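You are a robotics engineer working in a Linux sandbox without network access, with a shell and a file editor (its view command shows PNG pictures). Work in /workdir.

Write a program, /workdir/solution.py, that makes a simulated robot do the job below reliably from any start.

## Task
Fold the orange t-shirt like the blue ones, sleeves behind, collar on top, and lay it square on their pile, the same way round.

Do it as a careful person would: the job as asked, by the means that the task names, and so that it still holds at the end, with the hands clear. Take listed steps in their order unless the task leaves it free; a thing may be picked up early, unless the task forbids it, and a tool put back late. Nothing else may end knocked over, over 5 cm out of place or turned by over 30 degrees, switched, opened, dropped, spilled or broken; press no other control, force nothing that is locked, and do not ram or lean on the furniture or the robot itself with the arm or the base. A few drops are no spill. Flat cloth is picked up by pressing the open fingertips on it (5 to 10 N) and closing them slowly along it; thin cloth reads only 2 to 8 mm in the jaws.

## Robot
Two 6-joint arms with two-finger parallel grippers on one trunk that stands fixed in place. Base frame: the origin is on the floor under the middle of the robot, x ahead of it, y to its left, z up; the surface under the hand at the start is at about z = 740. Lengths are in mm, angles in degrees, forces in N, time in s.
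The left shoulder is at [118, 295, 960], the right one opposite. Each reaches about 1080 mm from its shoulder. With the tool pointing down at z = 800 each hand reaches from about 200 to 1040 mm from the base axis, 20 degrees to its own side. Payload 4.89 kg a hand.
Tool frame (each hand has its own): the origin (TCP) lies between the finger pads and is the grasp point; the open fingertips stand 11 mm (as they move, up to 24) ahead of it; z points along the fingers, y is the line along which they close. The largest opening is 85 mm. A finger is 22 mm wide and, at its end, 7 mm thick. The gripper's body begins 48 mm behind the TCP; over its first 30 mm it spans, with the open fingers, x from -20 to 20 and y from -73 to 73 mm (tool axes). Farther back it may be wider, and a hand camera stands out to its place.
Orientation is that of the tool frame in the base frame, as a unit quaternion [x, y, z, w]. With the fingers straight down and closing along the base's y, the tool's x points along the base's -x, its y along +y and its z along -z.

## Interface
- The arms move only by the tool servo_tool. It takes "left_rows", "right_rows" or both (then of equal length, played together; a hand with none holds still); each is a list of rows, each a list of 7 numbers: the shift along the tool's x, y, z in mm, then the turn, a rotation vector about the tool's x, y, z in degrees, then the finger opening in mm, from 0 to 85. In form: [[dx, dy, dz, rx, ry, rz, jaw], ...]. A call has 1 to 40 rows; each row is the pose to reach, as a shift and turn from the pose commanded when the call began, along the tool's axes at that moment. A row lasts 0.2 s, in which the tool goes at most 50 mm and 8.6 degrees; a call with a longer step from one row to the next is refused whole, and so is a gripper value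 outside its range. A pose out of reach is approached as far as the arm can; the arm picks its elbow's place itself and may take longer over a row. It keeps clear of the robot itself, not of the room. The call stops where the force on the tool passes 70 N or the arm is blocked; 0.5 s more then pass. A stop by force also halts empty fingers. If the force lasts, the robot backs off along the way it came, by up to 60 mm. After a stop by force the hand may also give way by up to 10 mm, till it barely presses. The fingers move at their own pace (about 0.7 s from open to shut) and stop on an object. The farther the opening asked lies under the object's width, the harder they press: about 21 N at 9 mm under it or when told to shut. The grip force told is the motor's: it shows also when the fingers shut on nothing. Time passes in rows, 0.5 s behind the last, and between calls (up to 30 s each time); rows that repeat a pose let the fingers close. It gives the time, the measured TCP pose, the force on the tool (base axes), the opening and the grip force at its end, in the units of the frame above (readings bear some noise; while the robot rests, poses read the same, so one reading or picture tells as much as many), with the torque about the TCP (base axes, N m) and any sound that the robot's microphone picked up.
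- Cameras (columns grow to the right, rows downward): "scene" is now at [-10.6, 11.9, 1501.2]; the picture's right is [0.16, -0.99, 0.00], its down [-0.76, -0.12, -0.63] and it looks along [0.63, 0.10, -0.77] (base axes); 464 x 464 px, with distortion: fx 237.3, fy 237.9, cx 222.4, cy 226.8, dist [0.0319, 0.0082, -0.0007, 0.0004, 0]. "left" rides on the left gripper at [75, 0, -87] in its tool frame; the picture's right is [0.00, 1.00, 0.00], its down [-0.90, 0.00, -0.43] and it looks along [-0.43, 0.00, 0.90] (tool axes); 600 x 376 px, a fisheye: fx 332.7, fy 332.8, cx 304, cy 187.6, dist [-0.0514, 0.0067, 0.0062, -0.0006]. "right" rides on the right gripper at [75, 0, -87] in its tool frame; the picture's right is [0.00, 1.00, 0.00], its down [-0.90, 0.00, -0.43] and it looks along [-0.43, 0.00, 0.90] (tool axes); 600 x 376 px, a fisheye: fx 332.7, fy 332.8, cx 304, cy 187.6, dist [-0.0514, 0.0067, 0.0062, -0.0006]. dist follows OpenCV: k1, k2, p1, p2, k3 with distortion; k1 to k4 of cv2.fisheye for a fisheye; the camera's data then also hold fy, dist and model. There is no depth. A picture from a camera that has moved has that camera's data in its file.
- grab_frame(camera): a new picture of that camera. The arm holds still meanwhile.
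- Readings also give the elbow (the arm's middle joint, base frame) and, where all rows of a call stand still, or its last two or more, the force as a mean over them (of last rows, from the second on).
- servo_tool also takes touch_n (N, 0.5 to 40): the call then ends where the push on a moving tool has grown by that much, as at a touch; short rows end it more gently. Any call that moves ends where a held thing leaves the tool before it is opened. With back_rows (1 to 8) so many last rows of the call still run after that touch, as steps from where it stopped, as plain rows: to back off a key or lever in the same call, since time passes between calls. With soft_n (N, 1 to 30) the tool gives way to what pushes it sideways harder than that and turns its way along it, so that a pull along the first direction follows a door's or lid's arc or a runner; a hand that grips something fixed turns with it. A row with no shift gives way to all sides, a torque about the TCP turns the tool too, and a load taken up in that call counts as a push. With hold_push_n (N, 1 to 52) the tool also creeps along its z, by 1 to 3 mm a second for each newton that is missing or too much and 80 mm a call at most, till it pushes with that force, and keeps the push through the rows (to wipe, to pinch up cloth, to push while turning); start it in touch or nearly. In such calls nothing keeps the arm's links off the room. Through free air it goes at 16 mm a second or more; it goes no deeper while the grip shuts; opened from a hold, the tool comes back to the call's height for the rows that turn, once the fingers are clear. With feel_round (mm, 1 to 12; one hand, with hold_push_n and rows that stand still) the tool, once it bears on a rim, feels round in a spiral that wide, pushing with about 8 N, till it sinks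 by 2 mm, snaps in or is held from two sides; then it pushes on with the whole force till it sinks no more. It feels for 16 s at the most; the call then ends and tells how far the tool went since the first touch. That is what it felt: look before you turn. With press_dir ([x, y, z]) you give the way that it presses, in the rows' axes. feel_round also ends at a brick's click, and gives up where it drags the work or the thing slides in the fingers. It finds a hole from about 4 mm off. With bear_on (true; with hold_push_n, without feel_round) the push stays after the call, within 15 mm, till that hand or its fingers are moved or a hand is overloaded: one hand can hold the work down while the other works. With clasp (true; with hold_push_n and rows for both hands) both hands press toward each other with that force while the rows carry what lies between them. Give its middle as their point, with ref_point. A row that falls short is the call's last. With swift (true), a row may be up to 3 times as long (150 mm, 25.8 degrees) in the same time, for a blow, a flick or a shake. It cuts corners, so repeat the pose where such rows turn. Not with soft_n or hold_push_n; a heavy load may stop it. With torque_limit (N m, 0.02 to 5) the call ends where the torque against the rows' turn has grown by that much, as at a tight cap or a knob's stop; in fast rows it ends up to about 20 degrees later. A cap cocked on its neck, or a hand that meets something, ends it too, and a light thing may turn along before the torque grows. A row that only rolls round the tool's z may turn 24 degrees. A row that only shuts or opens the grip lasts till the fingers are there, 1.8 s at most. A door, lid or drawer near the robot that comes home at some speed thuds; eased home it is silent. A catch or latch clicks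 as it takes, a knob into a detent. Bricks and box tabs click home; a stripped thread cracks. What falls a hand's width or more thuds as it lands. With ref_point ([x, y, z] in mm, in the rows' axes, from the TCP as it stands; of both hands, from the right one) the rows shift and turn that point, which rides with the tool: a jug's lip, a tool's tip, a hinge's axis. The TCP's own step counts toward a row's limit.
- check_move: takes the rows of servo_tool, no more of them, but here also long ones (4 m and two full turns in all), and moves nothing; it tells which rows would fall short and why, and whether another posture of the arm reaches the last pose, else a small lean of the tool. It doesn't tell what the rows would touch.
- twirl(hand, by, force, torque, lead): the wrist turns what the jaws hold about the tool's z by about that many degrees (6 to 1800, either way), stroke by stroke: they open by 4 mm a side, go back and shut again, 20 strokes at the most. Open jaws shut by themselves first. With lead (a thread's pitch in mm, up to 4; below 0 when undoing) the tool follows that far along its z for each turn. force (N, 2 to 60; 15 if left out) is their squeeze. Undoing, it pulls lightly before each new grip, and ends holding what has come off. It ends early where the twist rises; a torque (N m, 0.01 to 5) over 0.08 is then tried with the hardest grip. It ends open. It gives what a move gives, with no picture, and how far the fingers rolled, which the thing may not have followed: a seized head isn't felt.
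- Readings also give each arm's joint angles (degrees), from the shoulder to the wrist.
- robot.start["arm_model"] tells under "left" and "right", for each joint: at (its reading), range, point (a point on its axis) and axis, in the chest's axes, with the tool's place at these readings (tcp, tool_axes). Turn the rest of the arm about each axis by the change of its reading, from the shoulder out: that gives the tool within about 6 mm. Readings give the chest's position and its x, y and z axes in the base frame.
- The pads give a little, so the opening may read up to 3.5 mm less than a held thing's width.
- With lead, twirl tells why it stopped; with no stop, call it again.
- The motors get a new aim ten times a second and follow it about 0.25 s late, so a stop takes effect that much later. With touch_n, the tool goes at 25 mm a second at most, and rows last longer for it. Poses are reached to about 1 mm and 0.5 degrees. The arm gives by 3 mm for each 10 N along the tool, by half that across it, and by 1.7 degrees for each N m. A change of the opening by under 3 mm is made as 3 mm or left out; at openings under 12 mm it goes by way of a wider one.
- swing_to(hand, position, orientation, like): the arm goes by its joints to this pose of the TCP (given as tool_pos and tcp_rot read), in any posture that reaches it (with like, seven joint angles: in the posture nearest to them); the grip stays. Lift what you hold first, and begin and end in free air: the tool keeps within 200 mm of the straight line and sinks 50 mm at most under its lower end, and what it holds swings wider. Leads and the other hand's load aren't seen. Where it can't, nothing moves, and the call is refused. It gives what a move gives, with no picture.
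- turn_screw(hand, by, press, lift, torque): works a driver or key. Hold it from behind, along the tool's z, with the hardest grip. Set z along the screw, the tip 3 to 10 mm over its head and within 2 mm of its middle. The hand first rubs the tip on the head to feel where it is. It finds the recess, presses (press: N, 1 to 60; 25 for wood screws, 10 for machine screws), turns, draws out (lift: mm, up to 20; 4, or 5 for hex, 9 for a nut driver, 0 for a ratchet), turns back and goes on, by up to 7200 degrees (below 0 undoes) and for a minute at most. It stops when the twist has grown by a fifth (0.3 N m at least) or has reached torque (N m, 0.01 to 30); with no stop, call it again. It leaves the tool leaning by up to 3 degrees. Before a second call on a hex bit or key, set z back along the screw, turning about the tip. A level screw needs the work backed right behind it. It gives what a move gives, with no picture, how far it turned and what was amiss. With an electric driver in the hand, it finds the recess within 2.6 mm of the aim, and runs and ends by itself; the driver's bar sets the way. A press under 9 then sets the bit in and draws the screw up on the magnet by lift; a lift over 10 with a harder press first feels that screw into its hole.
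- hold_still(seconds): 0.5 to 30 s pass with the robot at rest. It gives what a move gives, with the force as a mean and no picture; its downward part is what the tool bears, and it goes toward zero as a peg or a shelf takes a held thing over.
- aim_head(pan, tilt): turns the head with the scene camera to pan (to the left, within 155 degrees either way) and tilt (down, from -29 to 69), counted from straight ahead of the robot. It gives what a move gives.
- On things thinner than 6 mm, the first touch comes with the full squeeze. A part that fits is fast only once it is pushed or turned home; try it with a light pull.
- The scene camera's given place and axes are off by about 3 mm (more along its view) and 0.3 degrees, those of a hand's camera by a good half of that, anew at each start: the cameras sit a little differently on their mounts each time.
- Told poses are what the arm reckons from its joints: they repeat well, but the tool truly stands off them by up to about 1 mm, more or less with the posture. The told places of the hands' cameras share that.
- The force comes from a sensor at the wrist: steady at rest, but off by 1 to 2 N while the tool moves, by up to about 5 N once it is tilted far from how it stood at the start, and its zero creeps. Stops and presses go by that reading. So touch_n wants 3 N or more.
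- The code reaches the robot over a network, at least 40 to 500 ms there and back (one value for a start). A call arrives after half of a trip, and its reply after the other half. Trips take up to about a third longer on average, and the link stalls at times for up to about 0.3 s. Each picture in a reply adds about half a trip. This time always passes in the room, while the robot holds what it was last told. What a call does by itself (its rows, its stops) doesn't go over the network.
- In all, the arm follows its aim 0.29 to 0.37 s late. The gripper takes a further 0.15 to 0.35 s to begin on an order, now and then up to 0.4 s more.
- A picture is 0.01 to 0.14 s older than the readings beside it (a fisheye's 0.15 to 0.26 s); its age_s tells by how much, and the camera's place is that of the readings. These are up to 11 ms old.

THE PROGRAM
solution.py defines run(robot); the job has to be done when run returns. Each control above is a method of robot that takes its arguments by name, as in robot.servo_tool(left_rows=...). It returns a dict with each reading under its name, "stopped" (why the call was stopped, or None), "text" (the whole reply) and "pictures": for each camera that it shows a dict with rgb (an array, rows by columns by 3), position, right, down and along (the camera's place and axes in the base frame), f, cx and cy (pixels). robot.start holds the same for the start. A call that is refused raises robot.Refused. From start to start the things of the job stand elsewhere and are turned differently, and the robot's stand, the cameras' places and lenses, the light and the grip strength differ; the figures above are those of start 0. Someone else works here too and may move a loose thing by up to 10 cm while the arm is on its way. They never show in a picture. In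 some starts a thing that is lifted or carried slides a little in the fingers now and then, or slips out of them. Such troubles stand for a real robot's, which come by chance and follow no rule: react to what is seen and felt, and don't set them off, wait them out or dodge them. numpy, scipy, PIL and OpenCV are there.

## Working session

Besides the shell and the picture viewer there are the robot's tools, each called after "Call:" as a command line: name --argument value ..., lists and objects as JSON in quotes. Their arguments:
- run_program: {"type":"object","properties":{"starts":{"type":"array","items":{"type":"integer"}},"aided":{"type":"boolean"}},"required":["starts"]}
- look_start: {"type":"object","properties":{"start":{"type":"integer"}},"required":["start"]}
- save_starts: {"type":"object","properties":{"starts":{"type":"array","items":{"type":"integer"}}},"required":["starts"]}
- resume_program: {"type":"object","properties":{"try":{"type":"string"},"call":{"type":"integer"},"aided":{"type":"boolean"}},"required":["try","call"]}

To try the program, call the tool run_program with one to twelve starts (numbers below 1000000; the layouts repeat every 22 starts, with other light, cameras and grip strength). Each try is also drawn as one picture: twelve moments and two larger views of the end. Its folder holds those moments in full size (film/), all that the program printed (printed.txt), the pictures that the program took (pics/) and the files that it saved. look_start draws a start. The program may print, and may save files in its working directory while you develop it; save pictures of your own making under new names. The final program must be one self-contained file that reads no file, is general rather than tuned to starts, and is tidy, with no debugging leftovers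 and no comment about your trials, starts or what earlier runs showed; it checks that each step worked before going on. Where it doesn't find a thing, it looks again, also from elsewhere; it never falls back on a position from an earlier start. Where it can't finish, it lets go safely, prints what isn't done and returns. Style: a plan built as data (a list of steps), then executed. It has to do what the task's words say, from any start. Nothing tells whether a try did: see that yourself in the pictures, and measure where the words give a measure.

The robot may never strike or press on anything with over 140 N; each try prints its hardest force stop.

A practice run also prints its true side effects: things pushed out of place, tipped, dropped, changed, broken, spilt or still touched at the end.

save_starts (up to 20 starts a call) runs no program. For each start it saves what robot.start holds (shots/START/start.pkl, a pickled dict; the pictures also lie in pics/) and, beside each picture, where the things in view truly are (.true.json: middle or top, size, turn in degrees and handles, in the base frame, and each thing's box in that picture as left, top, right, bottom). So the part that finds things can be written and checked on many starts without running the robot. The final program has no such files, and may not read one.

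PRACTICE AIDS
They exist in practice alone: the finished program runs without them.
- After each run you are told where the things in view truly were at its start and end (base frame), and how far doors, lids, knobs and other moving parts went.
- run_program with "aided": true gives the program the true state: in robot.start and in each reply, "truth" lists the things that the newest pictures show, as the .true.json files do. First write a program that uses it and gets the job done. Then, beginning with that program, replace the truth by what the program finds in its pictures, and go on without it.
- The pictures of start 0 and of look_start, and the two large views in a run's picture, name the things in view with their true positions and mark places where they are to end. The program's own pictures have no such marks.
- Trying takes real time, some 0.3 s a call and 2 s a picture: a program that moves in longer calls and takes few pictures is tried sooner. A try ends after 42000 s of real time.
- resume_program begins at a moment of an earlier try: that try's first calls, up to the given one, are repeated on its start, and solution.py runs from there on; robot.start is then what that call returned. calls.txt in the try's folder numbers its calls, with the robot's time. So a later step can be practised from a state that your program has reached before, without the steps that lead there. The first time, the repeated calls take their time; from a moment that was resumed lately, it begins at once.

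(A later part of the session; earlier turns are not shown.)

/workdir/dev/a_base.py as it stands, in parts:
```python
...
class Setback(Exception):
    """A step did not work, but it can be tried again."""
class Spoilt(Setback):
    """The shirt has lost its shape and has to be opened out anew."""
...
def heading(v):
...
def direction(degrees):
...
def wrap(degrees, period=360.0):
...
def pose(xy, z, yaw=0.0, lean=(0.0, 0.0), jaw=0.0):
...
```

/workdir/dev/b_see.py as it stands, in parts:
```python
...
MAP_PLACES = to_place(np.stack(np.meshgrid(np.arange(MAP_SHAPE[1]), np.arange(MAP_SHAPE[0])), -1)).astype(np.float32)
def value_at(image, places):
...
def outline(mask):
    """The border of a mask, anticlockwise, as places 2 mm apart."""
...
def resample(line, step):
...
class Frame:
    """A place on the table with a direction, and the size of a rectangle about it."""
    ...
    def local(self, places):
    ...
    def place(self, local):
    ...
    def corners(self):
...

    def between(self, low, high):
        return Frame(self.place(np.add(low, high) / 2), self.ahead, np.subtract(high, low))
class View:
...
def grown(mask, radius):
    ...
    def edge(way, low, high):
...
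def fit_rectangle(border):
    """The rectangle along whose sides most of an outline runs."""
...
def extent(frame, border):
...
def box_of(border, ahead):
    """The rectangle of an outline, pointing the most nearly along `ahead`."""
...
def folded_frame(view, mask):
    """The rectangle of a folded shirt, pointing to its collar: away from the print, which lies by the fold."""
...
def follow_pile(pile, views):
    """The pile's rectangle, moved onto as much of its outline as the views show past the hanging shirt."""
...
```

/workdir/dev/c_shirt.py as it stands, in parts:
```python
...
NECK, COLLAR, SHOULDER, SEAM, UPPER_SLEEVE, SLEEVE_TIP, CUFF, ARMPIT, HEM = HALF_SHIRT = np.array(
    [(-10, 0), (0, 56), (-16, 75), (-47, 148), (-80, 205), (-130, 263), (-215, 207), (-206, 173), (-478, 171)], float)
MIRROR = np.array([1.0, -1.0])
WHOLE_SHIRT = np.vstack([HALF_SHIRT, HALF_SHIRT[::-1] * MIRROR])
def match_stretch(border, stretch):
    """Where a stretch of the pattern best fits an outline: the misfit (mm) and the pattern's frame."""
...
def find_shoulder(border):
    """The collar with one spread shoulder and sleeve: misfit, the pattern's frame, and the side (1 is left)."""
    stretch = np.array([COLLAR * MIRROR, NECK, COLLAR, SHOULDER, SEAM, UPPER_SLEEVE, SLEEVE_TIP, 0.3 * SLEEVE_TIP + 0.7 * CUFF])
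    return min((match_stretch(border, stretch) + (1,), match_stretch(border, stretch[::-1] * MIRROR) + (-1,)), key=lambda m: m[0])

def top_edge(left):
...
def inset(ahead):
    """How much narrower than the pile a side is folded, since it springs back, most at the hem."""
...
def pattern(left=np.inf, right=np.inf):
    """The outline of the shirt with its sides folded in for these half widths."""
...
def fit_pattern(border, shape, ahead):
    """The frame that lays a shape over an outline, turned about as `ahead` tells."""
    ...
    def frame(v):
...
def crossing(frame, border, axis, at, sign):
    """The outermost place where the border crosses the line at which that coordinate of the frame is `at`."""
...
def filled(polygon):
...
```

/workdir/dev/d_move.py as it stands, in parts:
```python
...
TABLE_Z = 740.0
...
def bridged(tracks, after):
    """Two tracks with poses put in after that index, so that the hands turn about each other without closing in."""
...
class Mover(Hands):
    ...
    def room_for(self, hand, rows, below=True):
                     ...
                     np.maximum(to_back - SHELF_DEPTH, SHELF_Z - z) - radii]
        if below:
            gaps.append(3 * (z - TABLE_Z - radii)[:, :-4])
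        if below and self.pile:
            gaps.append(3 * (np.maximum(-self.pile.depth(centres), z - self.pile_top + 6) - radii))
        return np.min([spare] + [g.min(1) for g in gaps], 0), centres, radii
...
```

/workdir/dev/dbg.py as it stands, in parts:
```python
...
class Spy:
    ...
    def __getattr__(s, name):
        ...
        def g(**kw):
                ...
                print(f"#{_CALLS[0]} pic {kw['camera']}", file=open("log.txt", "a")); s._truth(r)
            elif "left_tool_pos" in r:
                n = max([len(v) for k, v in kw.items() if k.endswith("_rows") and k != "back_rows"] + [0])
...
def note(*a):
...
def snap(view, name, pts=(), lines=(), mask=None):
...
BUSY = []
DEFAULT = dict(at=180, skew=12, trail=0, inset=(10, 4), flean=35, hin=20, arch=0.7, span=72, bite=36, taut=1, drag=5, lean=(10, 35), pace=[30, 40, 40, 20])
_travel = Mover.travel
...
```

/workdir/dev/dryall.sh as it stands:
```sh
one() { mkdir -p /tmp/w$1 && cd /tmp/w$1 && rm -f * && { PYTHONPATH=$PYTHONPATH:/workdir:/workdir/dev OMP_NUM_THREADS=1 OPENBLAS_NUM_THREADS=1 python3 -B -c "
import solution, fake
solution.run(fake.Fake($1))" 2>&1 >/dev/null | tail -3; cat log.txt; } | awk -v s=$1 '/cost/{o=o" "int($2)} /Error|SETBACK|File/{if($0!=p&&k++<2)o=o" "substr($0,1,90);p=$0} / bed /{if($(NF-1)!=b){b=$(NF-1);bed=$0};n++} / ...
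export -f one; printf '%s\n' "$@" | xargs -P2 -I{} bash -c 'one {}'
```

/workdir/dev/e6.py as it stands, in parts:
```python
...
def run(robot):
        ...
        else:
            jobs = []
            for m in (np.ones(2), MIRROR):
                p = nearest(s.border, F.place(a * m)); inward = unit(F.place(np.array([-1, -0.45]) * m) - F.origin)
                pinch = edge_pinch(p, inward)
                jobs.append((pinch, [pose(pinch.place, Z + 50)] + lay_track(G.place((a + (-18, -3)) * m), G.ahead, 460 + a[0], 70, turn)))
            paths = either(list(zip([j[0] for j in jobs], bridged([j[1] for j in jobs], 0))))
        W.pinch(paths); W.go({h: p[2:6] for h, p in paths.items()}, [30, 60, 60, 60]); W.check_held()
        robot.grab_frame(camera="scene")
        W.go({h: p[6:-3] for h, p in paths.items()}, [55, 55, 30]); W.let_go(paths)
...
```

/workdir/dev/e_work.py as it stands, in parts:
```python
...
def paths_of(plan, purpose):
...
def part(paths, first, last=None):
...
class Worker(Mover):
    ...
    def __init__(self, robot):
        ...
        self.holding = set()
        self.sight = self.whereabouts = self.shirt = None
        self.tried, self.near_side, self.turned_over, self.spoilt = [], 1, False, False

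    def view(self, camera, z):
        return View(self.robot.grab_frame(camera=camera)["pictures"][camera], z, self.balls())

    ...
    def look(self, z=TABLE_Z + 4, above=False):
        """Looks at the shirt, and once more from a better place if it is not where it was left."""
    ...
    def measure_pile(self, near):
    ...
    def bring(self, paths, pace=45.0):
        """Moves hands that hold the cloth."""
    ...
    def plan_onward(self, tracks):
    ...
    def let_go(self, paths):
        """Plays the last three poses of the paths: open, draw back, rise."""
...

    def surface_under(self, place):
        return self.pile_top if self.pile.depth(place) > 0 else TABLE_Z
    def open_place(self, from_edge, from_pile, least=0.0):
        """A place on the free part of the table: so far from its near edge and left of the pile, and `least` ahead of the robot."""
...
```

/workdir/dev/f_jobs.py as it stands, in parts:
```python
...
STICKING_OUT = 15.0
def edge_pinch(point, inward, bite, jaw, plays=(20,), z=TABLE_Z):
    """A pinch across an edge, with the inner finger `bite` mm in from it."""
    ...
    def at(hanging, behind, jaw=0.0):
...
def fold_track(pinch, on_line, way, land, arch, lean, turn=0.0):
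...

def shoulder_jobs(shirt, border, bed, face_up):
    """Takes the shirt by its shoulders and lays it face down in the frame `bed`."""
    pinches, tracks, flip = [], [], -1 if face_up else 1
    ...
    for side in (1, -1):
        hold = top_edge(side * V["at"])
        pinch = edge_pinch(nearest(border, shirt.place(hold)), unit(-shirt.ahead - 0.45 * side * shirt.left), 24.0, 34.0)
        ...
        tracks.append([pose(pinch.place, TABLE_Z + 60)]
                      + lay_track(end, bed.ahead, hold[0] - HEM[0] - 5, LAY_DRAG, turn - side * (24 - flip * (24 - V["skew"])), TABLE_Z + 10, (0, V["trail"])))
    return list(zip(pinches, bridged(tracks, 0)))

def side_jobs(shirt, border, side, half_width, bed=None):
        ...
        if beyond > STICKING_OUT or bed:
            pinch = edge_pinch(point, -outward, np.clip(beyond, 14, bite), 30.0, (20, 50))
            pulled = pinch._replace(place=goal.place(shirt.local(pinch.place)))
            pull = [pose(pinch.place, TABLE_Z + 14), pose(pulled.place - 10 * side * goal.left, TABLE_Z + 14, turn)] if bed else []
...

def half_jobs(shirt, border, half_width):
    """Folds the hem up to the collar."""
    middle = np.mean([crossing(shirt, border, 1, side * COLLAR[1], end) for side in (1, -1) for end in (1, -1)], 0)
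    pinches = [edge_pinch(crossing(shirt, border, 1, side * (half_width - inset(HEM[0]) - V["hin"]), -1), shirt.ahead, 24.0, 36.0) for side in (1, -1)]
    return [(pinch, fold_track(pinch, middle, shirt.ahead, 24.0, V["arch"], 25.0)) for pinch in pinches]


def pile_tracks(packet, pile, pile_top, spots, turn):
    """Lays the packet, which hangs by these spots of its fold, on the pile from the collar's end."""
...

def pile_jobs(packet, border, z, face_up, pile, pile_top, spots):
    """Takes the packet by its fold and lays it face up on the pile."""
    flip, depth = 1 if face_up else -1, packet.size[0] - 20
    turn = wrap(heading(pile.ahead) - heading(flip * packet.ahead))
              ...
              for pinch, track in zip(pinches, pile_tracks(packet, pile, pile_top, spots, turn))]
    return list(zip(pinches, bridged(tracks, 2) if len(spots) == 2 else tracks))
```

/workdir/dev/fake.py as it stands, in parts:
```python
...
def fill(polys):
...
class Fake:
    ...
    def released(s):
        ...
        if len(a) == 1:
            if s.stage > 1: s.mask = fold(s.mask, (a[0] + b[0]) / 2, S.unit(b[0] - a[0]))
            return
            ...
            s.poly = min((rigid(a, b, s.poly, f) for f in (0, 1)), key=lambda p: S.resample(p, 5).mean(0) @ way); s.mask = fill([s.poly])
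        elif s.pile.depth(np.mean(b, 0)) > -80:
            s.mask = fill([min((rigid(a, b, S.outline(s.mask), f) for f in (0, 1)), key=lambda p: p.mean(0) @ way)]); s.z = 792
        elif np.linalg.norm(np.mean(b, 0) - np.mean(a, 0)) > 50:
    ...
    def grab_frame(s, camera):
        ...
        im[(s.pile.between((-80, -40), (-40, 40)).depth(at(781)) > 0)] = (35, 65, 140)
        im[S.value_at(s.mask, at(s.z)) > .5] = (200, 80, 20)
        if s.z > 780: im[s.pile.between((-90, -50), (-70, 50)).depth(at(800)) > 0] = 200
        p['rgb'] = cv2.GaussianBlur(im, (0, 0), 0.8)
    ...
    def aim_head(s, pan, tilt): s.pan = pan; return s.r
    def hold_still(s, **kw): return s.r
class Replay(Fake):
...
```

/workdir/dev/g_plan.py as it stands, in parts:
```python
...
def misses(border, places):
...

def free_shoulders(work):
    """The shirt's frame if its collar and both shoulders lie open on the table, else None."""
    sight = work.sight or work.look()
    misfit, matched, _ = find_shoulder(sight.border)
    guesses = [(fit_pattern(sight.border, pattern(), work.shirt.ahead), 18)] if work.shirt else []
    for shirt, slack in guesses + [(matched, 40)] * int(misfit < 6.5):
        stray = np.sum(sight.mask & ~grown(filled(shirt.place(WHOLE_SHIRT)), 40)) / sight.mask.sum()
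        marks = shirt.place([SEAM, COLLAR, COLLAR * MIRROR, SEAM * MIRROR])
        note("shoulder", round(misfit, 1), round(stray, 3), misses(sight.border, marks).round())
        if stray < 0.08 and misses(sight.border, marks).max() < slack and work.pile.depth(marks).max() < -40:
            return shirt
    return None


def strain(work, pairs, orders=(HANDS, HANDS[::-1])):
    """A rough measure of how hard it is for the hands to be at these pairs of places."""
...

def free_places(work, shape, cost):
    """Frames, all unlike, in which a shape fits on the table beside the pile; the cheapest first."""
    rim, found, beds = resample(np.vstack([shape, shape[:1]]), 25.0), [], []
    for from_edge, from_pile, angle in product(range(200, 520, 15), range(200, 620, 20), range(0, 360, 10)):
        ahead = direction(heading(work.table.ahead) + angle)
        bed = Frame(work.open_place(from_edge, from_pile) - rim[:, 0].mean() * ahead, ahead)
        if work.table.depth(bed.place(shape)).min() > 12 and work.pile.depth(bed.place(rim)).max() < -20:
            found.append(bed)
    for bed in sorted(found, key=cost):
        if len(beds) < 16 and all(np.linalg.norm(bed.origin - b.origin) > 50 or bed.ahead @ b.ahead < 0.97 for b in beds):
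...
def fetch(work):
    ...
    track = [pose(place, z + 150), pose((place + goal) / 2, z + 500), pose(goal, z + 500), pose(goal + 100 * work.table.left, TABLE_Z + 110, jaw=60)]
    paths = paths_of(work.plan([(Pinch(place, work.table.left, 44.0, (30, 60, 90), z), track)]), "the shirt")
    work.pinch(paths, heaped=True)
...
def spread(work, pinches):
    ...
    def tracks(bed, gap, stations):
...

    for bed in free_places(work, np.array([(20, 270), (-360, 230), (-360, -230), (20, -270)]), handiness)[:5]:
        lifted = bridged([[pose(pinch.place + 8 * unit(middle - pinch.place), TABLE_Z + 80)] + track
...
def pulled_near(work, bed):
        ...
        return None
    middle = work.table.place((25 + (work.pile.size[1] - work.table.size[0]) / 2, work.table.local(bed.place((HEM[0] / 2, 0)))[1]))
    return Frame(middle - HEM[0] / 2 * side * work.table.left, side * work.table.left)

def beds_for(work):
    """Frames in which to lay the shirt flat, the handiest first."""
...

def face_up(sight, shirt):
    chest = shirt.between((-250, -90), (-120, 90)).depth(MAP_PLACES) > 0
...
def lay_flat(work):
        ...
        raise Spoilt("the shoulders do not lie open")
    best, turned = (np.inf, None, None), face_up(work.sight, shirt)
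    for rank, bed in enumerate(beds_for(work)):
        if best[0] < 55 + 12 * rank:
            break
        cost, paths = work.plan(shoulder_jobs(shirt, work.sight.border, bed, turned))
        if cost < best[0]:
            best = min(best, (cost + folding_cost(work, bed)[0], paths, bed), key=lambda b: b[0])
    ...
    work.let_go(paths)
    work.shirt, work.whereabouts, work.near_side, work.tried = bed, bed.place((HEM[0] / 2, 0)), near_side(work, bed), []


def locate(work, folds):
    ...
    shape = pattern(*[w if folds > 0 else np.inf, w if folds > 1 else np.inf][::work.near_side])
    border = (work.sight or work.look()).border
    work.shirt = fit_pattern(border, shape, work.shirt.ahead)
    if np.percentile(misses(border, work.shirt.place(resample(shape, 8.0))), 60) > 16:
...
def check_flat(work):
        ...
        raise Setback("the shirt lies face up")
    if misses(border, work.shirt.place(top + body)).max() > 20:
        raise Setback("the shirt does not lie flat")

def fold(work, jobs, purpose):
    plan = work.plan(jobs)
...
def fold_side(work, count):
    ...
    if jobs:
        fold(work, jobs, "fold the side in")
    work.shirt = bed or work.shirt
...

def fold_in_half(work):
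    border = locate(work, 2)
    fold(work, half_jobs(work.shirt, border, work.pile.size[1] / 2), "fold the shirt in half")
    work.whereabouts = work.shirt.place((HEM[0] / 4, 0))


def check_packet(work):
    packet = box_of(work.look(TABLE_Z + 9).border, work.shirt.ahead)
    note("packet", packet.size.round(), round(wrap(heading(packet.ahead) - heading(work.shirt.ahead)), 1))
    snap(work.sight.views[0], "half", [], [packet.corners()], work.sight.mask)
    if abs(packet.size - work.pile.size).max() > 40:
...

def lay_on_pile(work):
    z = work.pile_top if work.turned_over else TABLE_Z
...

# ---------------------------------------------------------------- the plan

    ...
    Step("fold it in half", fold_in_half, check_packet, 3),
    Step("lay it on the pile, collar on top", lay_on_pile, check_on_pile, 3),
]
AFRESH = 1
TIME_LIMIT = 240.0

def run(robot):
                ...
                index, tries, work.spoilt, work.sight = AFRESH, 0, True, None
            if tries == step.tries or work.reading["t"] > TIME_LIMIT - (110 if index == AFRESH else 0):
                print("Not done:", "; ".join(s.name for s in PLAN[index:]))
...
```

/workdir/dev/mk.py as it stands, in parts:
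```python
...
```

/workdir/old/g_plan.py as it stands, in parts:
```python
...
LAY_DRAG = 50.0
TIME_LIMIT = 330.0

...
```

```bash
cd /workdir && mkdir -p old11 && cp dev/[a-g]_*.py old11/ && python3 - <<'E'
exec(open('/workdir/dev/sub.py').read())
sub('c_shirt','np.array([COLLAR * MIRROR, NECK, COLLAR, SHOULDER, SEAM, UPPER_SLEEVE, SLEEVE_TIP, 0.3 * SLEEVE_TIP + 0.7 * CUFF])','np.vstack([HALF_SHIRT[:7], (CUFF + ARMPIT) / 2])')
sub('c_shirt','''"""The collar with one spread shoulder and sleeve: misfit, the pattern's frame, and the side (1 is left)."""''','''"""The collar with one spread shoulder and sleeve: the misfit and the pattern's frame."""''')
sub('c_shirt','min((match_stretch(border, stretch) + (1,), match_stretch(border, stretch[::-1] * MIRROR) + (-1,)), key=lambda m: m[0])','min(match_stretch(border, stretch), match_stretch(border, stretch[::-1] * MIRROR), key=lambda match: match[0])')
sub('b_see','''    def between(self, low, high):''','''    def rim(self):
        return resample(self.corners()[[0, 1, 2, 3, 0]], 2.0)

    def shifted(self, local):
        return Frame(self.place(local), self.ahead, self.size)

    def between(self, low, high):''')
sub('d_move','''        if below:
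            gaps.append(3 * (z - TABLE_Z - radii)[:, :-4])
        if below and self.pile:
            gaps.append(3 * (np.maximum(-self.pile.depth(centres), z - self.pile_top + 6) - radii))''','''        bulk = np.where(radii > 46, radii + 30, radii)
        if below:
            gaps.append(3 * (z - TABLE_Z - bulk)[:, :-4])
        if below and self.pile:
            gaps.append(3 * (np.maximum(-self.pile.depth(centres), z - self.pile_top + 6) - bulk))''')
sub('e_work','''        self.sight = self.whereabouts = self.shirt = None
        self.tried, self.near_side, self.turned_over, self.spoilt = [], 1, False, False

    def view(self, camera, z):
''','''        self.sight = self.whereabouts = self.shirt = self.rested = None
        self.tried, self.lays, self.near_side, self.turned_over, self.spoilt = [], 0, 1, False, False

    def view(self, camera, z):
        """A picture is older than its readings, so the arms first come to rest."""
        if self.reading is not self.rested:
            self.reading = self.rested = self.robot.hold_still(seconds=0.5)
''')
sub('f_jobs','def shoulder_jobs(shirt, border, bed, face_up):\n    """Takes the shirt by its shoulders and','def shoulder_jobs(shirt, border, bed, face_up, spot):\n    """Takes the shirt by its shoulders, so far from its middle, and')
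sub('f_jobs','top_edge(side * V["at"])','top_edge(side * spot)')
sub('f_jobs','''TABLE_Z + 10, (0, V["trail"])))
''','''TABLE_Z + 10))
        if "ret" in V: tracks[-1][-2][:3] = *(end + V["ret"] * bed.ahead), TABLE_Z + 60
''')
sub('f_jobs','''def half_jobs(shirt, border, half_width):
    """Folds the hem up to the collar."""''','''def half_jobs(shirt, border, half_width, pull):
    """Folds the hem up to the collar; first it may pull the shirt so far back by the hem."""''')
sub('f_jobs','''    pinches = [edge_pinch(crossing(shirt, border, 1, side * (half_width - inset(HEM[0]) - V["hin"]), -1), shirt.ahead, 24.0, 36.0) for side in (1, -1)]
    return [(pinch, fold_track(pinch, middle, shirt.ahead, 24.0, V["arch"], 25.0)) for pinch in pinches]
''','''    jobs = []
    for side in (1, -1):
        pinch = edge_pinch(crossing(shirt, border, 1, side * (half_width - inset(HEM[0]) - V["hin"]), -1), shirt.ahead, 24.0, 36.0)
        pulled = pinch._replace(place=pinch.place - pull * shirt.ahead)
        start = [pose(pinch.place, TABLE_Z + 14), pose(pulled.place, TABLE_Z + 14)] if pull else []
        jobs.append((pinch, start + fold_track(pulled, middle - pull * shirt.ahead, shirt.ahead, 24.0, V["arch"], 25.0)))
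    return jobs
''')
sub('f_jobs','''def pile_jobs(packet, border, z, face_up, pile, pile_top, spots):
    """Takes the packet by its fold and lays it face up on the pile."""
    flip, depth = 1 if face_up else -1, packet.size[0] - 20''','''def pile_jobs(packet, border, z, face_up, pile, pile_top):
    """Takes the packet by its fold and lays it face up on the pile."""
    flip, depth, spots = 1 if face_up else -1, packet.size[0] - 20, (V["span"], -V["span"])''')
sub('f_jobs','''bridged(tracks, 2) if len(spots) == 2 else tracks))
''','''bridged(tracks, 2)))


def slide_jobs(packet, border, pile, pile_top):
    """Draws the packet square onto the pile by the middle of the edge that goes first."""
    off = packet.local(pile.origin)
    axis = np.argmax(abs(off))
    sign, turn = np.sign(off[axis]), wrap(heading(pile.ahead) - heading(packet.ahead))
    here, there = (frame.origin + sign * frame.size[axis] / 2 * frame.axes[axis] for frame in (packet, pile))
    pinch = edge_pinch(crossing(packet, border, 1 - axis, 0, sign), -sign * packet.axes[axis], V["sbite"], V["sjaw"], (10,), pile_top)
    end, lean = pinch.place + there - here + V["short"] * pinch.line, V["slean"] * pinch.line
    return [(pinch, [pose(pinch.place, pile_top + 12), pose(end - V["over"] * pinch.line, pile_top + 16, turn, lean), pose(end, pile_top + 14, turn, lean, 34)])]
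''')
g=open('/workdir/dev/g_plan.py').read()
def cut(a,b,new):
    global g
    i=g.index(a); j=g.index(b,i); g=g[:i]+new+g[j:]
cut('def free_shoulders','def strain','''def free_shoulders(work):
    """The shirt's frame if its collar and both shoulders lie open on the table, else None."""
    sight = work.sight or work.look()
    misfit, shirt = (0.0, fit_pattern(sight.border, pattern(), work.shirt.ahead)) if work.shirt else find_shoulder(sight.border)
    stray = np.sum(sight.mask & ~grown(filled(shirt.place(WHOLE_SHIRT)), 40)) / sight.mask.sum()
    marks = shirt.place([SEAM, COLLAR, COLLAR * MIRROR, SEAM * MIRROR])
    note("shoulder", round(misfit, 1), round(stray, 3), misses(sight.border, marks).round())
    fits = misfit < 5.6 and stray < 0.08 and misses(sight.border, marks).max() < (18 if work.shirt else 45)
    return shirt if fits and work.pile.depth(marks).max() < -40 else None


''')
cut('def free_places','    for bed in sorted','''def free_places(work, shape, cost):
    """Frames, all unlike, in which a shape fits on the table beside the pile; the cheapest first."""
    rim, found, beds = resample(np.vstack([shape, shape[:1]]), 25.0), [], []
    for from_edge, from_pile, angle in product(range(200, 520, 10), range(200, 620, 20), range(0, 360, 10)):
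        ahead = direction(heading(work.table.ahead) + angle)
        bed = Frame(work.open_place(from_edge, from_pile) - rim[:, 0].mean() * ahead, ahead)
        if work.table.depth(bed.place(shape)).min() > 12 and work.pile.depth(bed.place(rim)).max() < -20:
            found.append(bed)
''')
cut('def beds_for','def face_up','''def room_to_pull(work, bed):
    """How far the shirt can be pulled by its hem toward the robot with its upper half staying on the table."""
    along = bed.ahead @ work.table.ahead
    return min((work.table.depth(bed.place([(HEM[0] / 2, 100), (HEM[0] / 2, -100)])).min() - 45) / along, 220) if along > 0.8 else 0.0


def beds_for(work):
    """Frames in which to lay the shirt flat, the handiest first."""
    hem, hold = HEM[0], top_edge(V["at"])
    laying, halving = ([(p, p * MIRROR) for p in np.array(points)] for points in ([hold, (hem - LAY_DRAG, hold[1])], [(0, 80), (hem, 80)]))

    def handiness(bed):
        near = np.array([[SLEEVE_TIP, HEM]]) * (1, near_side(work, bed))
        later = min(more + strain(work, b.place(near * MIRROR)) + strain(work, b.shifted((-room_to_pull(work, b), 0)).place(halving))
                    for more, b in ((0, bed), (4, pulled_near(work, bed))) if b)
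        return (0.5 * strain(work, bed.place(laying)) + strain(work, bed.place(near)) + later
                + 2 * max(-bed.ahead @ work.table.left, 0) + 40 * max(bed.ahead @ work.pile.ahead - 0.7, 0))

    trailing = np.array([hem - V.get("tr", 10), 150])
    return free_places(work, np.vstack([WHOLE_SHIRT[:9], trailing, trailing * MIRROR, WHOLE_SHIRT[9:]]), handiness)


def plan_carry(work, packet, border, face_up):
    """The way to the pile, or as near to it as both hands reach: (cost, paths, the offset from the pile)."""
    for offset in [V.get("off", (0, 0))] + [(0, 60), (0, 110), (0, 160), (-70, 0), (-130, 0)]:
        cost, paths = work.plan(pile_jobs(packet, border, work.surface_under(packet.origin), face_up, work.pile.shifted(offset), work.pile_top))
        if paths:
            break
    return cost + 50 * any(offset), paths, offset


def plan_halving(work, shirt, border):
    """The fold in half: (cost, paths, how far the shirt is pulled first)."""
    for pull in dict.fromkeys((0.0, room_to_pull(work, shirt))):
        cost, paths = work.plan(half_jobs(shirt, border, work.pile.size[1] / 2, pull))
        if paths:
            break
    return cost + 0.1 * pull, paths, pull


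def folding_cost(work, bed):
    """What the folds and the way to the pile would cost from that bed, and the nearer bed if it pays to pull the shirt there."""
    w, side, best = work.pile.size[1] / 2, near_side(work, bed), (np.inf, None)
    for pulled in dict.fromkeys((None, pulled_near(work, bed))):
        then = pulled or bed
        total = (25.0 if pulled else 0.0) + work.plan(side_jobs(then, then.place(pattern()), -side, w))[0]
        if total < best[0]:
            cost, _, pull = plan_halving(work, then, then.place(pattern(w, w)))
            total += cost + work.plan(side_jobs(bed, bed.place(pattern()), side, w, pulled))[0]
        if total < best[0]:
            packet = then.between((HEM[0] / 2 - pull, -w), (-pull, w))
            best = min(best, (total + min(plan_carry(work, packet, packet.rim(), False)[0], 180), pulled), key=lambda b: b[0])
    return best


''')
g=g.replace('''face_up(work.sight, shirt)
    for rank''','''face_up(work.sight, shirt)
    spot = V["at"] - 15 * (work.lays % 3)
    for rank''').replace('bed, turned))\n        if cost','bed, turned, spot))\n        if cost').replace('''near_side(work, bed), []
''','''near_side(work, bed), []
    work.lays += 1
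''')
cut('def fold(work','    paths = paths_of','''def fold(work, plan, purpose):
    note("cost", round(plan[0], 1), plan[1] and [(h[0], p[1, 3:6].round().tolist(), p[-4, 3:6].round().tolist()) for h, p in plan[1].items()])
''')
g=g.replace('fold(work, jobs, "fold the side in")','fold(work, work.plan(jobs), "fold the side in")')
cut('def fold_in_half','def check_packet','''def fold_in_half(work):
    border = locate(work, 2)
    plan = plan_halving(work, work.shirt, border)
    fold(work, plan, "fold the shirt in half")
    work.whereabouts = work.shirt.place((HEM[0] / 4 - plan[2], 0))


''')
cut('def lay_on_pile','# ---------------------------------------------------------------- the plan','''def pick_up_packet(work, plan):
    note("cost", round(plan[0], 1), plan[1] and [(h[0], p[1, 3:6].round().tolist(), p[-7, 3:6].round().tolist(), p[-4, 3:6].round().tolist()) for h, p in plan[1].items()], plan[2] if isinstance(plan[2], tuple) or not plan[2] else (plan[2].origin.round(), round(heading(plan[2].ahead))))
    paths = paths_of(plan, "carry the folded shirt")
    work.pinch(paths)
    work.bring(part(paths, 2, -7), [25] + [60] * 5)
    return paths


def put_down_packet(work, paths, goal):
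    work.bring(part(paths, -7, -3), V["pace"])
    work.shirt, work.whereabouts, work.turned_over = goal, goal.origin, True
    work.let_go(paths)


def turn_packet(work):
    """Where the arms would cross on the way to the pile, the packet is first laid down turned part of the way."""
    border = (work.sight or work.look(TABLE_Z + 9)).border
    packet, best = box_of(border, work.shirt.ahead), (np.inf, None, None)
    if plan_carry(work, packet, border, work.turned_over)[1] and not V.get("two"):
        return
    for from_pile, angle in product((200, 340), (60, 85, 110, -60, -85, -110)):
        goal = Frame(work.open_place(150, from_pile, 520), direction(heading(work.pile.ahead) + angle), packet.size)
        cost, paths = work.plan(pile_jobs(packet, border, TABLE_Z, work.turned_over, goal, TABLE_Z))
        if cost < best[0]:
            best = min(best, (cost + plan_carry(work, goal, goal.rim(), True)[0], paths, goal), key=lambda b: b[0])
    put_down_packet(work, pick_up_packet(work, best), best[2])


def lay_on_pile(work):
    z = work.surface_under(work.whereabouts)
    border = (work.sight or work.look(z + 9)).border
    if z == TABLE_Z:
        work.measure_pile(work.pile.origin)
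    packet = box_of(border, work.shirt.ahead)
    plan = plan_carry(work, packet, border, work.turned_over)
    paths, offset = pick_up_packet(work, plan), plan[2]
    for _ in range(3):
        pile = follow_pile(work.pile, [work.view(camera, work.pile_top - 10) for camera in (*paths, "scene")])
        note("follow", work.pile.local(pile.origin).round(), round(heading(pile.ahead) - heading(work.pile.ahead), 1))
        if np.linalg.norm(pile.corners() - work.pile.corners(), axis=1).max() < 22:
            break
        spots = [work.pile.shifted(offset).local(path[-4])[1] for path in paths.values()]
        turn, work.pile = wrap(heading(pile.ahead) - heading(work.pile.ahead)), pile
        paths = work.plan_onward(dict(zip(paths, pile_tracks(packet, pile.shifted(offset), work.pile_top, spots, turn))))
        work.bring(part(paths, 2, -7))
    put_down_packet(work, paths, work.pile.shifted(offset))


def packet_on_pile(work):
    """The rectangle of the shirt on the pile, which must be folded, face up and the right way round."""
    sight = work.sight or work.look(work.pile_top + 14, above=True)
    packet = folded_frame(sight.views[0], sight.mask)
    if not hasattr(sight.views[0], "s"): sight.views[0].s = snap(sight.views[0], "end", [], [work.pile.rim()], sight.mask)
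    if packet is None or packet.ahead @ work.pile.ahead < 0.8 or abs(packet.size - work.pile.size).max() > 60:
        raise Spoilt("the shirt has come unfolded")
    return packet


def fault_on_pile(work):
    packet, border = packet_on_pile(work), work.sight.border
    ends = work.pile.local(extent(work.pile, border).corners()) - work.pile.local(work.pile.corners())
    note("END size", (packet.size - work.pile.size).round(), "ends", ends[[0, 2]].round().tolist(), "turn", round(heading(packet.ahead) - heading(work.pile.ahead), 1),
         "out", round(-fit_rectangle(border).depth(border).min()), "fill", round(work.sight.mask.sum() * 4 / packet.size.prod(), 2))
    if abs(ends).max() > 20 or packet.ahead @ work.pile.ahead < 0.993:
        return "the shirt does not lie square on the pile"
    if abs(packet.size - work.pile.size).max() > 25 or fit_rectangle(border).depth(border).min() < -STICKING_OUT:
        return "the shirt has not kept its shape"
    return None


def square_up(work):
    """Slides the packet if it is well off its place, and lays it anew if something else is amiss."""
    if not fault_on_pile(work):
        return
    packet = packet_on_pile(work)
    if np.linalg.norm(packet.origin - work.pile.origin) > 16:
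        fold(work, work.plan(slide_jobs(packet, work.sight.border, work.pile, work.pile_top)), "slide the shirt")
        work.whereabouts = work.pile.origin
    else:
        V.pop("off", 0)
        lay_on_pile(work)


def check_square(work):
    fault = fault_on_pile(work)
    if fault:
        raise Setback(fault)


''')
g=g.replace('''    Step("lay it on the pile, collar on top", lay_on_pile, check_on_pile, 3),
''','''    Step("turn it toward the pile", turn_packet, check_packet, 3),
    Step("lay it on the pile, collar on top", lay_on_pile, packet_on_pile, 3),
    Step("bring it square onto the pile", square_up, check_square, 4),
''').replace('packet = box_of(work.look(TABLE_Z + 9).border, work.shirt.ahead)\n    note("packet"','fresh = not work.sight\n    packet = box_of((work.sight or work.look(TABLE_Z + 9)).border, work.shirt.ahead)\n    if fresh: note("packet"').replace('    snap(work.sight.views[0], "half"','    if fresh: snap(work.sight.views[0], "half"')
g=g.replace('TIME_LIMIT = 240.0','TIME_LIMIT = 330.0').replace('(110 if index == AFRESH else 0)','(160 if index == AFRESH else 0)')
open('/workdir/dev/g_plan.py','w').write(g)
sub('dbg','DEFAULT = dict(at=180, skew=12, trail=0, inset=(10, 4), flean=35, hin=20, arch=0.7, span=72, bite=36, taut=1, drag=5, lean=(10, 35), pace=[30, 40, 40, 20])','DEFAULT = dict(at=172, skew=18, inset=(24, 4), flean=40, hin=13, arch=0.7, span=62, bite=36, taut=1, drag=8, lean=(10, 35), pace=[30, 40, 40, 20], sbite=36, sjaw=50, short=5, over=0, slean=30)')
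sub('dbg','''            elif "left_tool_pos" in r:''','''            elif "left_tool_pos" in r and name != "hold_still":''')
sub('fake','''            if s.stage > 1: s.mask = fold''','''            if s.z > 780: s.mask = fill([S.outline(s.mask) + b[0] - a[0]])
            elif s.stage > 1: s.mask = fold''')
sub('fake','''        elif s.pile.depth(np.mean(b, 0)) > -80:''','''        elif s.mask.sum() * 4 < 62000:''')
sub('fake','s.z = 792','s.z = 792 if s.pile.depth(S.MAP_PLACES[s.mask].mean(0)) > -80 else 744')
sub('fake','im[s.pile.between((-90, -50), (-70, 50))','im[S.Frame(S.MAP_PLACES[s.mask].mean(0), s.pile.ahead).between((-90, -50), (-70, 50))')
sub('fake','def hold_still(s, **kw): return s.r','def hold_still(s, seconds): return dict(s.r)')
E
python3 dev/mk.py g_plan "{}" && time bash dev/dryall.sh 14 2 10 0 | sort -k2 -n; nproc
```

```text
== 0:   bed [597. 450.] 100 7.7 69.9 False n=2 | 5 5 48 18 | #108 39s t=107.4
== 2:   bed [879. 324.] 70 21.2 151.8 False n=9 | 4 5 24 73 1 | #119 45s t=121.1
== 10:   bed [1071. -115.] 35 inf inf False n=32 |    SETBACK the hands cannot reach to lay the shirt flat    SETBACK the collar does not lie open yet | #173 49s t=191.1
== 14:   bed [1141.   14.] 0 inf inf False n=32 |    SETBACK the hands cannot reach to lay the shirt flat    SETBACK the collar does not lie open yet | #165 44s t=172.4
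2
real	1m34.349s
user	2m55.494s
sys	0m2.263s
```

```bash
cd /workdir && cat > dev/brute.py <<'E'
import sys,os; os.makedirs('/tmp/b'+sys.argv[1],exist_ok=True); os.chdir('/tmp/b'+sys.argv[1]); sys.path[:0]=['/workdir','/workdir/dev']
import solution as S, fake; from solution import *
S.V=dict(DEFAULT); open('log.txt','w')
work=Worker(fake.Fake(int(sys.argv[1]))); survey(work); work.look(); open_out(work); shirt=free_shoulders(work); w=work.pile.size[1]/2
T=work.table; tl=lambda p:(T.local(p)+(T.size[0]/2,-T.local(work.pile.origin)[1])).round()
def lay_only(bed,spot=172):
    jobs=shoulder_jobs(shirt,work.sight.border,bed,False,spot); out=[]
    for order in (HANDS,HANDS[::-1]):
        out.append([int(work.room_for(h,work.leaning(h,np.array([changed(p,yaw=heading(work.arm[h].outward(p))) for p in t[3:]])))[0].min()) for h,(_,t) in zip(order,jobs)])
    return out
E
cat > /tmp/b1.py <<'E'
exec(open('/workdir/dev/brute.py').read())
print(open('log.txt').read()); print('shirt',tl(shirt.origin),heading(shirt.ahead)-heading(T.ahead))
for side in (1,-1):
    p=shirt.place(top_edge(side*172)); print([round(np.linalg.norm(p-work.arm[h].base[:2])) for h in HANDS])
for bed in beds_for(work)[:12]:
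    pn=pulled_near(work,bed); r=lambda x:round(x[0]) if x[0]<1e9 else '-'
    print(tl(bed.origin),round(wrap(heading(bed.ahead)-heading(T.ahead))),lay_only(bed),'near',r(work.plan(side_jobs(bed,bed.place(pattern()),near_side(work,bed),w,pn))),'far',r(work.plan(side_jobs(pn or bed,(pn or bed).place(pattern()),-near_side(work,bed),w))),'half',r(plan_halving(work,pn or bed,(pn or bed).place(pattern(w,w)))),bool(pn))
E
(python3 -B /tmp/b1.py 14 > /tmp/o14 & python3 -B /tmp/b1.py 10 > /tmp/o10; wait); cat /tmp/o14 /tmp/o10 | grep -v unmoved
```

```text
   table [1010.  -89.] [ 747. 1454.] pile [ 805. -302.] 5.0 [233. 207.] 781.0
   shoulder 25.6 0.0 [198. 110.  28.  16.]
   spread [1015.   92.] 0
   gap 416 2.0
   shoulder 0.9 0.0 [1. 1. 3. 2.]

shirt [ 93. 561.] 145.1520044901305
[705, 797]
[815, 1131]
[505. 313.] 0 [[17, 19], [-115, -115]] near 83 far 39 half 39 False
[505. 373.] 0 [[18, 16], [-118, -115]] near - far 34 half 39 False
[505. 433.] 0 [[19, -180], [-152, -115]] near - far 42 half 40 False
[344. 663.] 70 [[15, -154], [16, -115]] near 13 far 54 half 44 True
[303. 734.] 80 [[18, -191], [18, -29]] near 13 far 62 half 33 True
[505. 493.] 0 [[18, -181], [-187, -115]] near - far 54 half 41 False
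[303. 211.] -80 [[-115, 21], [-498, 84]] near 14 far - half 50 True
[542. 270.] -10 [[-115, 16], [-130, -115]] near - far - half 42 False
[354. 723.] 70 [[19, -195], [-115, -115]] near 12 far 62 half 33 True
[344. 182.] -70 [[-115, 15], [-444, 18]] near 14 far - half 40 True
[344. 242.] -70 [[-115, 15], [-483, 53]] near 14 far - half - True
[303. 151.] -80 [[-115, 19], [-461, 49]] near 14 far 57 half 39 True
   table [ 884. -405.] [ 752. 1394.] pile [ 532. -528.] -61.0 [233. 207.] 781.0
   shoulder 25.5 0.0 [196. 109.  29.  15.]
   spread [ 945. -249.] 35
   gap 418 1.6
   shoulder 1.4 0.0 [1. 1. 3. 2.]

shirt [ 91. 236.] -134.8316631602065
[1062, 615]
[805, 690]
[303. 673.] 80 [[17, 16], [17, -188]] near 16 far - half 25 True
[344. 642.] 70 [[17, 15], [19, -199]] near 15 far - half 24 True
[394. 622.] 70 [[15, 21], [18, -417]] near 20 far - half 34 True
[216. 642.] 110 [[15, -115], [105, -551]] near 22 far - half 24 True
[344. 702.] 70 [[15, -115], [17, -208]] near 20 far - half 25 True
[434. 582.] 70 [[18, 20], [16, -453]] near - far - half - True
[267. 653.] 100 [[17, -115], [59, -527]] near 18 far - half 24 True
[340. 637.] 90 [[16, -115], [25, -518]] near 17 far - half 34 True
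[394. 682.] 70 [[16, -115], [17, -425]] near 30 far - half 23 True
[303. 733.] 80 [[17, -115], [25, -200]] near 17 far - half 27 True
[390. 617.] 90 [[15, -115], [22, -567]] near 43 far - half - True
[216. 702.] 110 [[18, -115], [47, -547]] near 19 far - half 25 True
```

```bash
cd /workdir
python3 - <<'E'
exec(open('/workdir/dev/sub.py').read())
def edit(name):
    global g,cur
    cur=f'/workdir/dev/{name}.py'; g=open(cur).read()
def cut(a,b,new):
    global g
    i=g.index(a); j=g.index(b,i); g=g[:i]+new+g[j:]; open(cur,'w').write(g)
open('/workdir/dev/sub.py','a').write('''
def cut(name,a,b,new):
    f=f'/workdir/dev/{name}.py'; g=open(f).read(); i=g.index(a); j=g.index(b,i+1) if b else len(g); open(f,'w').write(g[:i]+new+g[j:])
''')
edit('f_jobs')
cut('def half_jobs','def pile_tracks','''def half_jobs(shirt, border, half_width):
    """Folds the hem up to the collar, or to where the pattern has it if it hangs over the table's edge."""
    top, hem = (np.mean([shirt.local(crossing(shirt, border, 1, side * COLLAR[1], end))[0] for side in (1, -1)]) for end in (1, -1))
    middle = shirt.place(((hem + (top if top > -22 else 0)) / 2, 0))
    pinches = [edge_pinch(crossing(shirt, border, 1, side * (half_width - inset(HEM[0]) - V["hin"]), -1), shirt.ahead, 24.0, 36.0, (20, 50)) for side in (1, -1)]
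    return [(pinch, fold_track(pinch, middle, shirt.ahead, 24.0, V["arch"], 25.0)) for pinch in pinches]


''')
edit('g_plan')
cut('def free_places','    for bed in sorted','''def overhang(work, places):
    """How far places stand out over the table's near edge."""
    return -work.table.local(places)[..., 0].min() - work.table.size[0] / 2


def free_places(work, shape, borne, cost):
    """Frames, all unlike, in which a shape fits beside the pile with the points `borne` on the table; the cheapest first."""
    rim, found, beds = resample(np.vstack([shape, shape[:1]]), 25.0), [], []
    room = work.table.between(-work.table.size / 2 - (200, 0), work.table.size / 2)
    for from_edge, from_pile, angle in product(range(100, 520, 15), range(200, 620, 20), range(0, 360, 10)):
        ahead = direction(heading(work.table.ahead) + angle)
        bed = Frame(work.open_place(from_edge, from_pile) - rim[:, 0].mean() * ahead, ahead)
        if min(work.table.depth(bed.place(borne)).min(), room.depth(bed.place(shape)).min()) > 12 and work.pile.depth(bed.place(rim)).max() < -20:
            found.append(bed)
''')
cut('def room_to_pull','def plan_carry','''def beds_for(work, arriving):
    """Frames in which to lay the shirt flat, the handiest first; `arriving` is the way it would point without a turn."""
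    hem, hold = HEM[0], top_edge(V["at"])
    laying, halving = ([(p, p * MIRROR) for p in np.array(points)] for points in ([hold, (hem - LAY_DRAG, hold[1])], [(0, 80), (hem, 80)]))
    orders = [order for order, sign in ((HANDS, 1), (HANDS[::-1], -1)) if sign * arriving[0] > -0.4]

    def handiness(bed):
        near = np.array([[SLEEVE_TIP, HEM]]) * (1, near_side(work, bed))
        later = min(more + strain(work, b.place(near * MIRROR)) + strain(work, b.place(halving)) for more, b in ((0, bed), (4, pulled_near(work, bed))) if b)
        if "hang" in V: later += abs(overhang(work, bed.place(WHOLE_SHIRT)) - V["hang"]) + 300 * (1 + bed.ahead @ work.table.ahead)
        return (0.5 * strain(work, bed.place(laying), orders) + strain(work, bed.place(near)) + later
                + 0.1 * max(overhang(work, bed.place(WHOLE_SHIRT)) + 12, 0) + 4 * max(bed.ahead @ work.pile.ahead - 0.5, 0))

    borne = np.array([HEM, (-135, 225)])
    return free_places(work, np.vstack([WHOLE_SHIRT[:9], (hem - 15, 0), WHOLE_SHIRT[9:]]), np.vstack([borne, borne * MIRROR]), handiness)


''')
cut('def plan_halving','def face_up','''def folding_cost(work, bed):
    """What the folds and the way to the pile would cost from that bed, and the nearer bed if it pays to pull the shirt there."""
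    w, side, best = work.pile.size[1] / 2, near_side(work, bed), (np.inf, None)
    for pulled in dict.fromkeys((None, pulled_near(work, bed))):
        then, total = pulled or bed, 25.0 if pulled else 0.0
        packet = then.between((HEM[0] / 2, -w), (0, w))
        for plan in (partial(work.plan, side_jobs(then, work.on_table(then.place(pattern())), -side, w)),
                     partial(work.plan, half_jobs(then, then.place(pattern(w, w)), w)),
                     partial(work.plan, side_jobs(bed, work.on_table(bed.place(pattern())), side, w, pulled)),
                     partial(plan_carry, work, packet, packet.rim(), False)):
            if total < best[0]:
                total += plan()[0]
        best = min(best, (total, pulled), key=lambda b: b[0])
    return best


''')
cut('def fold_in_half','def packet_on_pile','''def fold_in_half(work):
    border = locate(work, 2)
    fold(work, work.plan(half_jobs(work.shirt, border, work.pile.size[1] / 2)), "fold the shirt in half")
    work.whereabouts = work.shirt.place((HEM[0] / 4, 0))


def find_packet(work):
    """The rectangle of the folded shirt, with what hangs over the table's edge."""
    packet = box_of((work.sight or work.look(work.surface_under(work.whereabouts) + 9)).border, work.shirt.ahead)
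    if overhang(work, packet.corners()[:2].mean(0)) > 0:
        return packet.between(-packet.size / 2, (-HEM[0] / 2 - packet.size[0] / 2, packet.size[1] / 2))
    return packet


def check_packet(work):
    packet = find_packet(work)
    note("packet", packet.size.round(), round(wrap(heading(packet.ahead) - heading(work.shirt.ahead)), 1))
    snap(work.sight.views[0], "half", [], [packet.rim()], work.sight.mask)
    if abs(packet.size - work.pile.size).max() > 40:
        raise Spoilt("the folded shirt is not the size of the blue ones")


# ---------------------------------------------------------------- onto the pile

def lay_on_pile(work):
    packet, border = find_packet(work), work.sight.border
    if not work.turned_over:
        work.measure_pile(work.pile.origin)
    plan = plan_carry(work, packet, border, work.turned_over)
    note("cost", round(plan[0], 1), plan[1] and [(h[0], p[1, 3:6].round().tolist(), p[-7, 3:6].round().tolist(), p[-4, 3:6].round().tolist()) for h, p in plan[1].items()], plan[2])
    paths, offset = paths_of(plan, "lay the shirt on the pile"), plan[2]
    work.pinch(paths)
    work.bring(part(paths, 2, -7), [25] + [60] * 5)
    for _ in range(3):
        pile = follow_pile(work.pile, [work.view(camera, work.pile_top - 10) for camera in (*paths, "scene")])
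        note("follow", work.pile.local(pile.origin).round(), round(heading(pile.ahead) - heading(work.pile.ahead), 1))
        if np.linalg.norm(pile.corners() - work.pile.corners(), axis=1).max() < 22:
            break
        spots = [work.pile.shifted(offset).local(path[-4])[1] for path in paths.values()]
        turn, work.pile = wrap(heading(pile.ahead) - heading(work.pile.ahead)), pile
        paths = work.plan_onward(dict(zip(paths, pile_tracks(packet, pile.shifted(offset), work.pile_top, spots, turn))))
        work.bring(part(paths, 2, -7))
    work.bring(part(paths, -7, -3), V["pace"])
    work.shirt, work.whereabouts, work.turned_over = work.pile, work.pile.place(offset), True
    work.let_go(paths)


''')
sub('g_plan','''    Step("turn it toward the pile", turn_packet, check_packet, 3),
''','')
sub('g_plan','middle = work.table.place((25 + (','middle = work.table.place((V["edge"] + (')
sub('g_plan','''    for bed in free_places(work, np.array([(20, 270), (-360, 230), (-360, -230), (20, -270)]), handiness)[:5]:''','''    shape = np.array([(20, 270), (-360, 230), (-360, -230), (20, -270)])
    for bed in free_places(work, shape, shape, handiness)[:5]:''')
sub('g_plan','enumerate(beds_for(work))','enumerate(beds_for(work, -shirt.ahead if turned else shirt.ahead)[:1 if "hang" in V else 99])')
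sub('g_plan','''        if cost < best[0]:
            best = min(best, (cost + folding''','''        cost += 0.8 * max(overhang(work, bed.place(WHOLE_SHIRT)) + 12, 0)
        if cost < best[0]:
            best = min(best, (cost + folding''')
sub('g_plan','''    if misses(border, work.shirt.place(top + body)).max() > 20:''','''    marks = work.shirt.place(top + body)
    if misses(border, marks[work.table.depth(marks) > 0]).max() > 20:''')
sub('g_plan','''    border = (work.sight or work.look()).border
    return side_jobs(''','''    border = work.on_table((work.sight or work.look()).border)
    return side_jobs(''')
sub('e_work','''    def surface_under(''','''    def on_table(self, places):
        """The places, moved in from the table's near edge as far as the fingers need."""
        return places + np.outer(np.maximum(18 - self.table.size[0] / 2 - self.table.local(places)[:, 0], 0), self.table.ahead)

    def surface_under(''')
sub('f_jobs','30.0, (20, 50))\n            pulled','30.0, (20, 50, 80))\n            pulled')
sub('dbg','dict(at=172,','dict(edge=-5, at=172,')
sub('fake','im[S.value_at(s.mask, at(s.z)) > .5]','im[(S.value_at(s.mask, at(s.z)) > .5) & (s.table.depth(at(s.z)) > -20)]')
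E
python3 dev/mk.py g_plan "{}" && time bash dev/dryall.sh 14 2 10 18 | sort -k2 -n
```

```text
== 2:   bed [827. 413.] 80 20.6 149.7 False n=8 | 4 4 20 74 1 | #119 75s t=120.9
== 10:   bed [ 681. -491.] -125 inf inf False n=32 |    SETBACK the hands cannot reach to lay the shirt flat    SETBACK the collar does not lie open yet | #173 46s t=191.1
== 14:   bed [521.  68.] -180 128.7 353.6 False n=16 | 73 60 91 15 2    SETBACK the shirt does not lie square on the pile 2 2 2    SETBACK the collar does not lie open yet | #168 26s t=177.1
== 18:   bed [880. 426.] 80 26.3 109.9 False n=5 | 6 6 28 23 | #108 31s t=111.0
real	1m46.105s
user	2m55.272s
sys	0m4.217s
```

```bash
cd /workdir && grep -v '^#\|unmoved\|truth' /tmp/w14/log.txt | cut -c1-230 | head -36; sed -i 's/beds_for(work)/beds_for(work,shirt.ahead)/; s/bed.place(pattern()),near/work.on_table(bed.place(pattern())),near/; s/^print(open.*; print(.shirt/print("shirt"#/' /tmp/b1.py; sed -i '2d' /tmp/b1.py; python3 -B /tmp/b1.py 10
```

```text
   {'edge': -5, 'at': 172, 'skew': 18, 'inset': (24, 4), 'flean': 40, 'hin': 13, 'arch': 0.7, 'span': 62, 'bite': 36, 'taut': 1, 'drag': 8, 'lean': (10, 35), 'pace': [30, 40, 40, 20], 'sbite': 36, 'sjaw': 50, 'short': 5, 'over': 0
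   table [1010.  -89.] [ 747. 1454.] pile [ 805. -302.] 5.0 [233. 207.] 781.0
   shoulder 25.6 0.0 [198. 110.  28.  16.]
   spread [1015.   92.] 0
   gap 416 2.0
   shoulder 0.9 0.0 [1. 1. 3. 2.]
   shoulder 0.9 0.0 [1. 1. 3. 2.]
   bed [909. 432.] 80 inf inf False
   bed [521.  68.] -180 128.7 353.6 False
   bed [520. 128.] -180 141.6 353.6 False
   bed [910. 372.] 80 inf 353.6 False
   bed [981. 361.] 70 inf 353.6 False
   bed [554. 171.] 170 123.4 353.6 False
   bed [881. 475.] 90 inf 353.6 False
   bed [569. 111.] 170 inf 353.6 False
   bed [980. 421.] 70 inf 353.6 False
   bed [954. 472.] 80 inf 353.6 False
   bed [854. 431.] 101 inf 353.6 False
   bed [520. 208.] -180 inf 353.6 False
   bed [813. 460.] 110 inf 353.6 False
   bed [855. 371.] 101 inf 353.6 False
   bed [814. 400.] 110 inf 353.6 False
   bed [957. 416.] 90 inf 353.6 False
   flat [91. 93. 60. 62.] [1. 1. 1. 0. 1. 1. 1. 1.]
   cost 73.4 [('l', [-19.0, 28.0, -10.0], [-19.0, 0.0, -40.0]), ('r', [1.0, 30.0, 0.0], [1.0, 39.0, 20.0])]
   side [[96, 99, 96, 95, 94, 92, 90], [-220, -261, -226, -175, -174, -174, -173]]
   cost 60.9 [('l', [-19.0, 28.0, -10.0], [-19.0, 45.0, 23.0]), ('r', [21.0, 14.0, 5.0], [21.0, 16.0, 52.0])]
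   side [[100, 97, 96, 95, 94, 93, 81], [-100, -97, -96, -93, -92, -89, -83]]
   cost 91.8 [('l', [-69.0, 15.0, -39.0], [-69.0, 25.0, 0.0]), ('r', [41.0, 32.0, 27.0], [41.0, 25.0, 0.0])]
   packet [239. 196.] -0.4
   cost 15.9 [('l', [-90.0, 0.0, -0.0], [-85.0, 43.0, -38.0], [-85.0, 36.0, -12.0]), ('r', [90.0, 0.0, -0.0], [95.0, 10.0, 1.0], [95.0, 35.0, 3.0])] (0, 0)
   follow [-1.  0.] -0.1
   END size [38. -6.] ends [[36.0, -4.0], [-2.0, 2.0]] turn 0.3 out 5 fill 0.96
   cost 2.6 [('r', [95.0, -0.0, 0.0], [95.0, 30.0, 3.0])]
   END size [38. -6.] ends [[42.0, -2.0], [4.0, 4.0]] turn 0.3 out 4 fill 0.96
   SETBACK the shirt does not lie square on the pile
[1062, 615]
[805, 690]Traceback (most recent call last):
  File "/tmp/b1.py", line 6, in <module>
    print(tl(bed.origin),round(wrap(heading(bed.ahead)-heading(T.ahead))),lay_only(bed),'near',r(work.plan(side_jobs(bed,work.on_table(bed.place(pattern())),near_side(work,bed),w,pn))),'far',r(work.plan(side_jobs(pn or bed,(pn or bed).place(pattern()),-near_side(work,bed),w))),'half',r(plan_halving(work,pn or bed,(pn or bed).place(pattern(w,w)))),bool(pn))
                                                                                                                                                                                                                                                                                               ^^^^^^^^^^^^
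NameError: name 'plan_halving' is not defined
```

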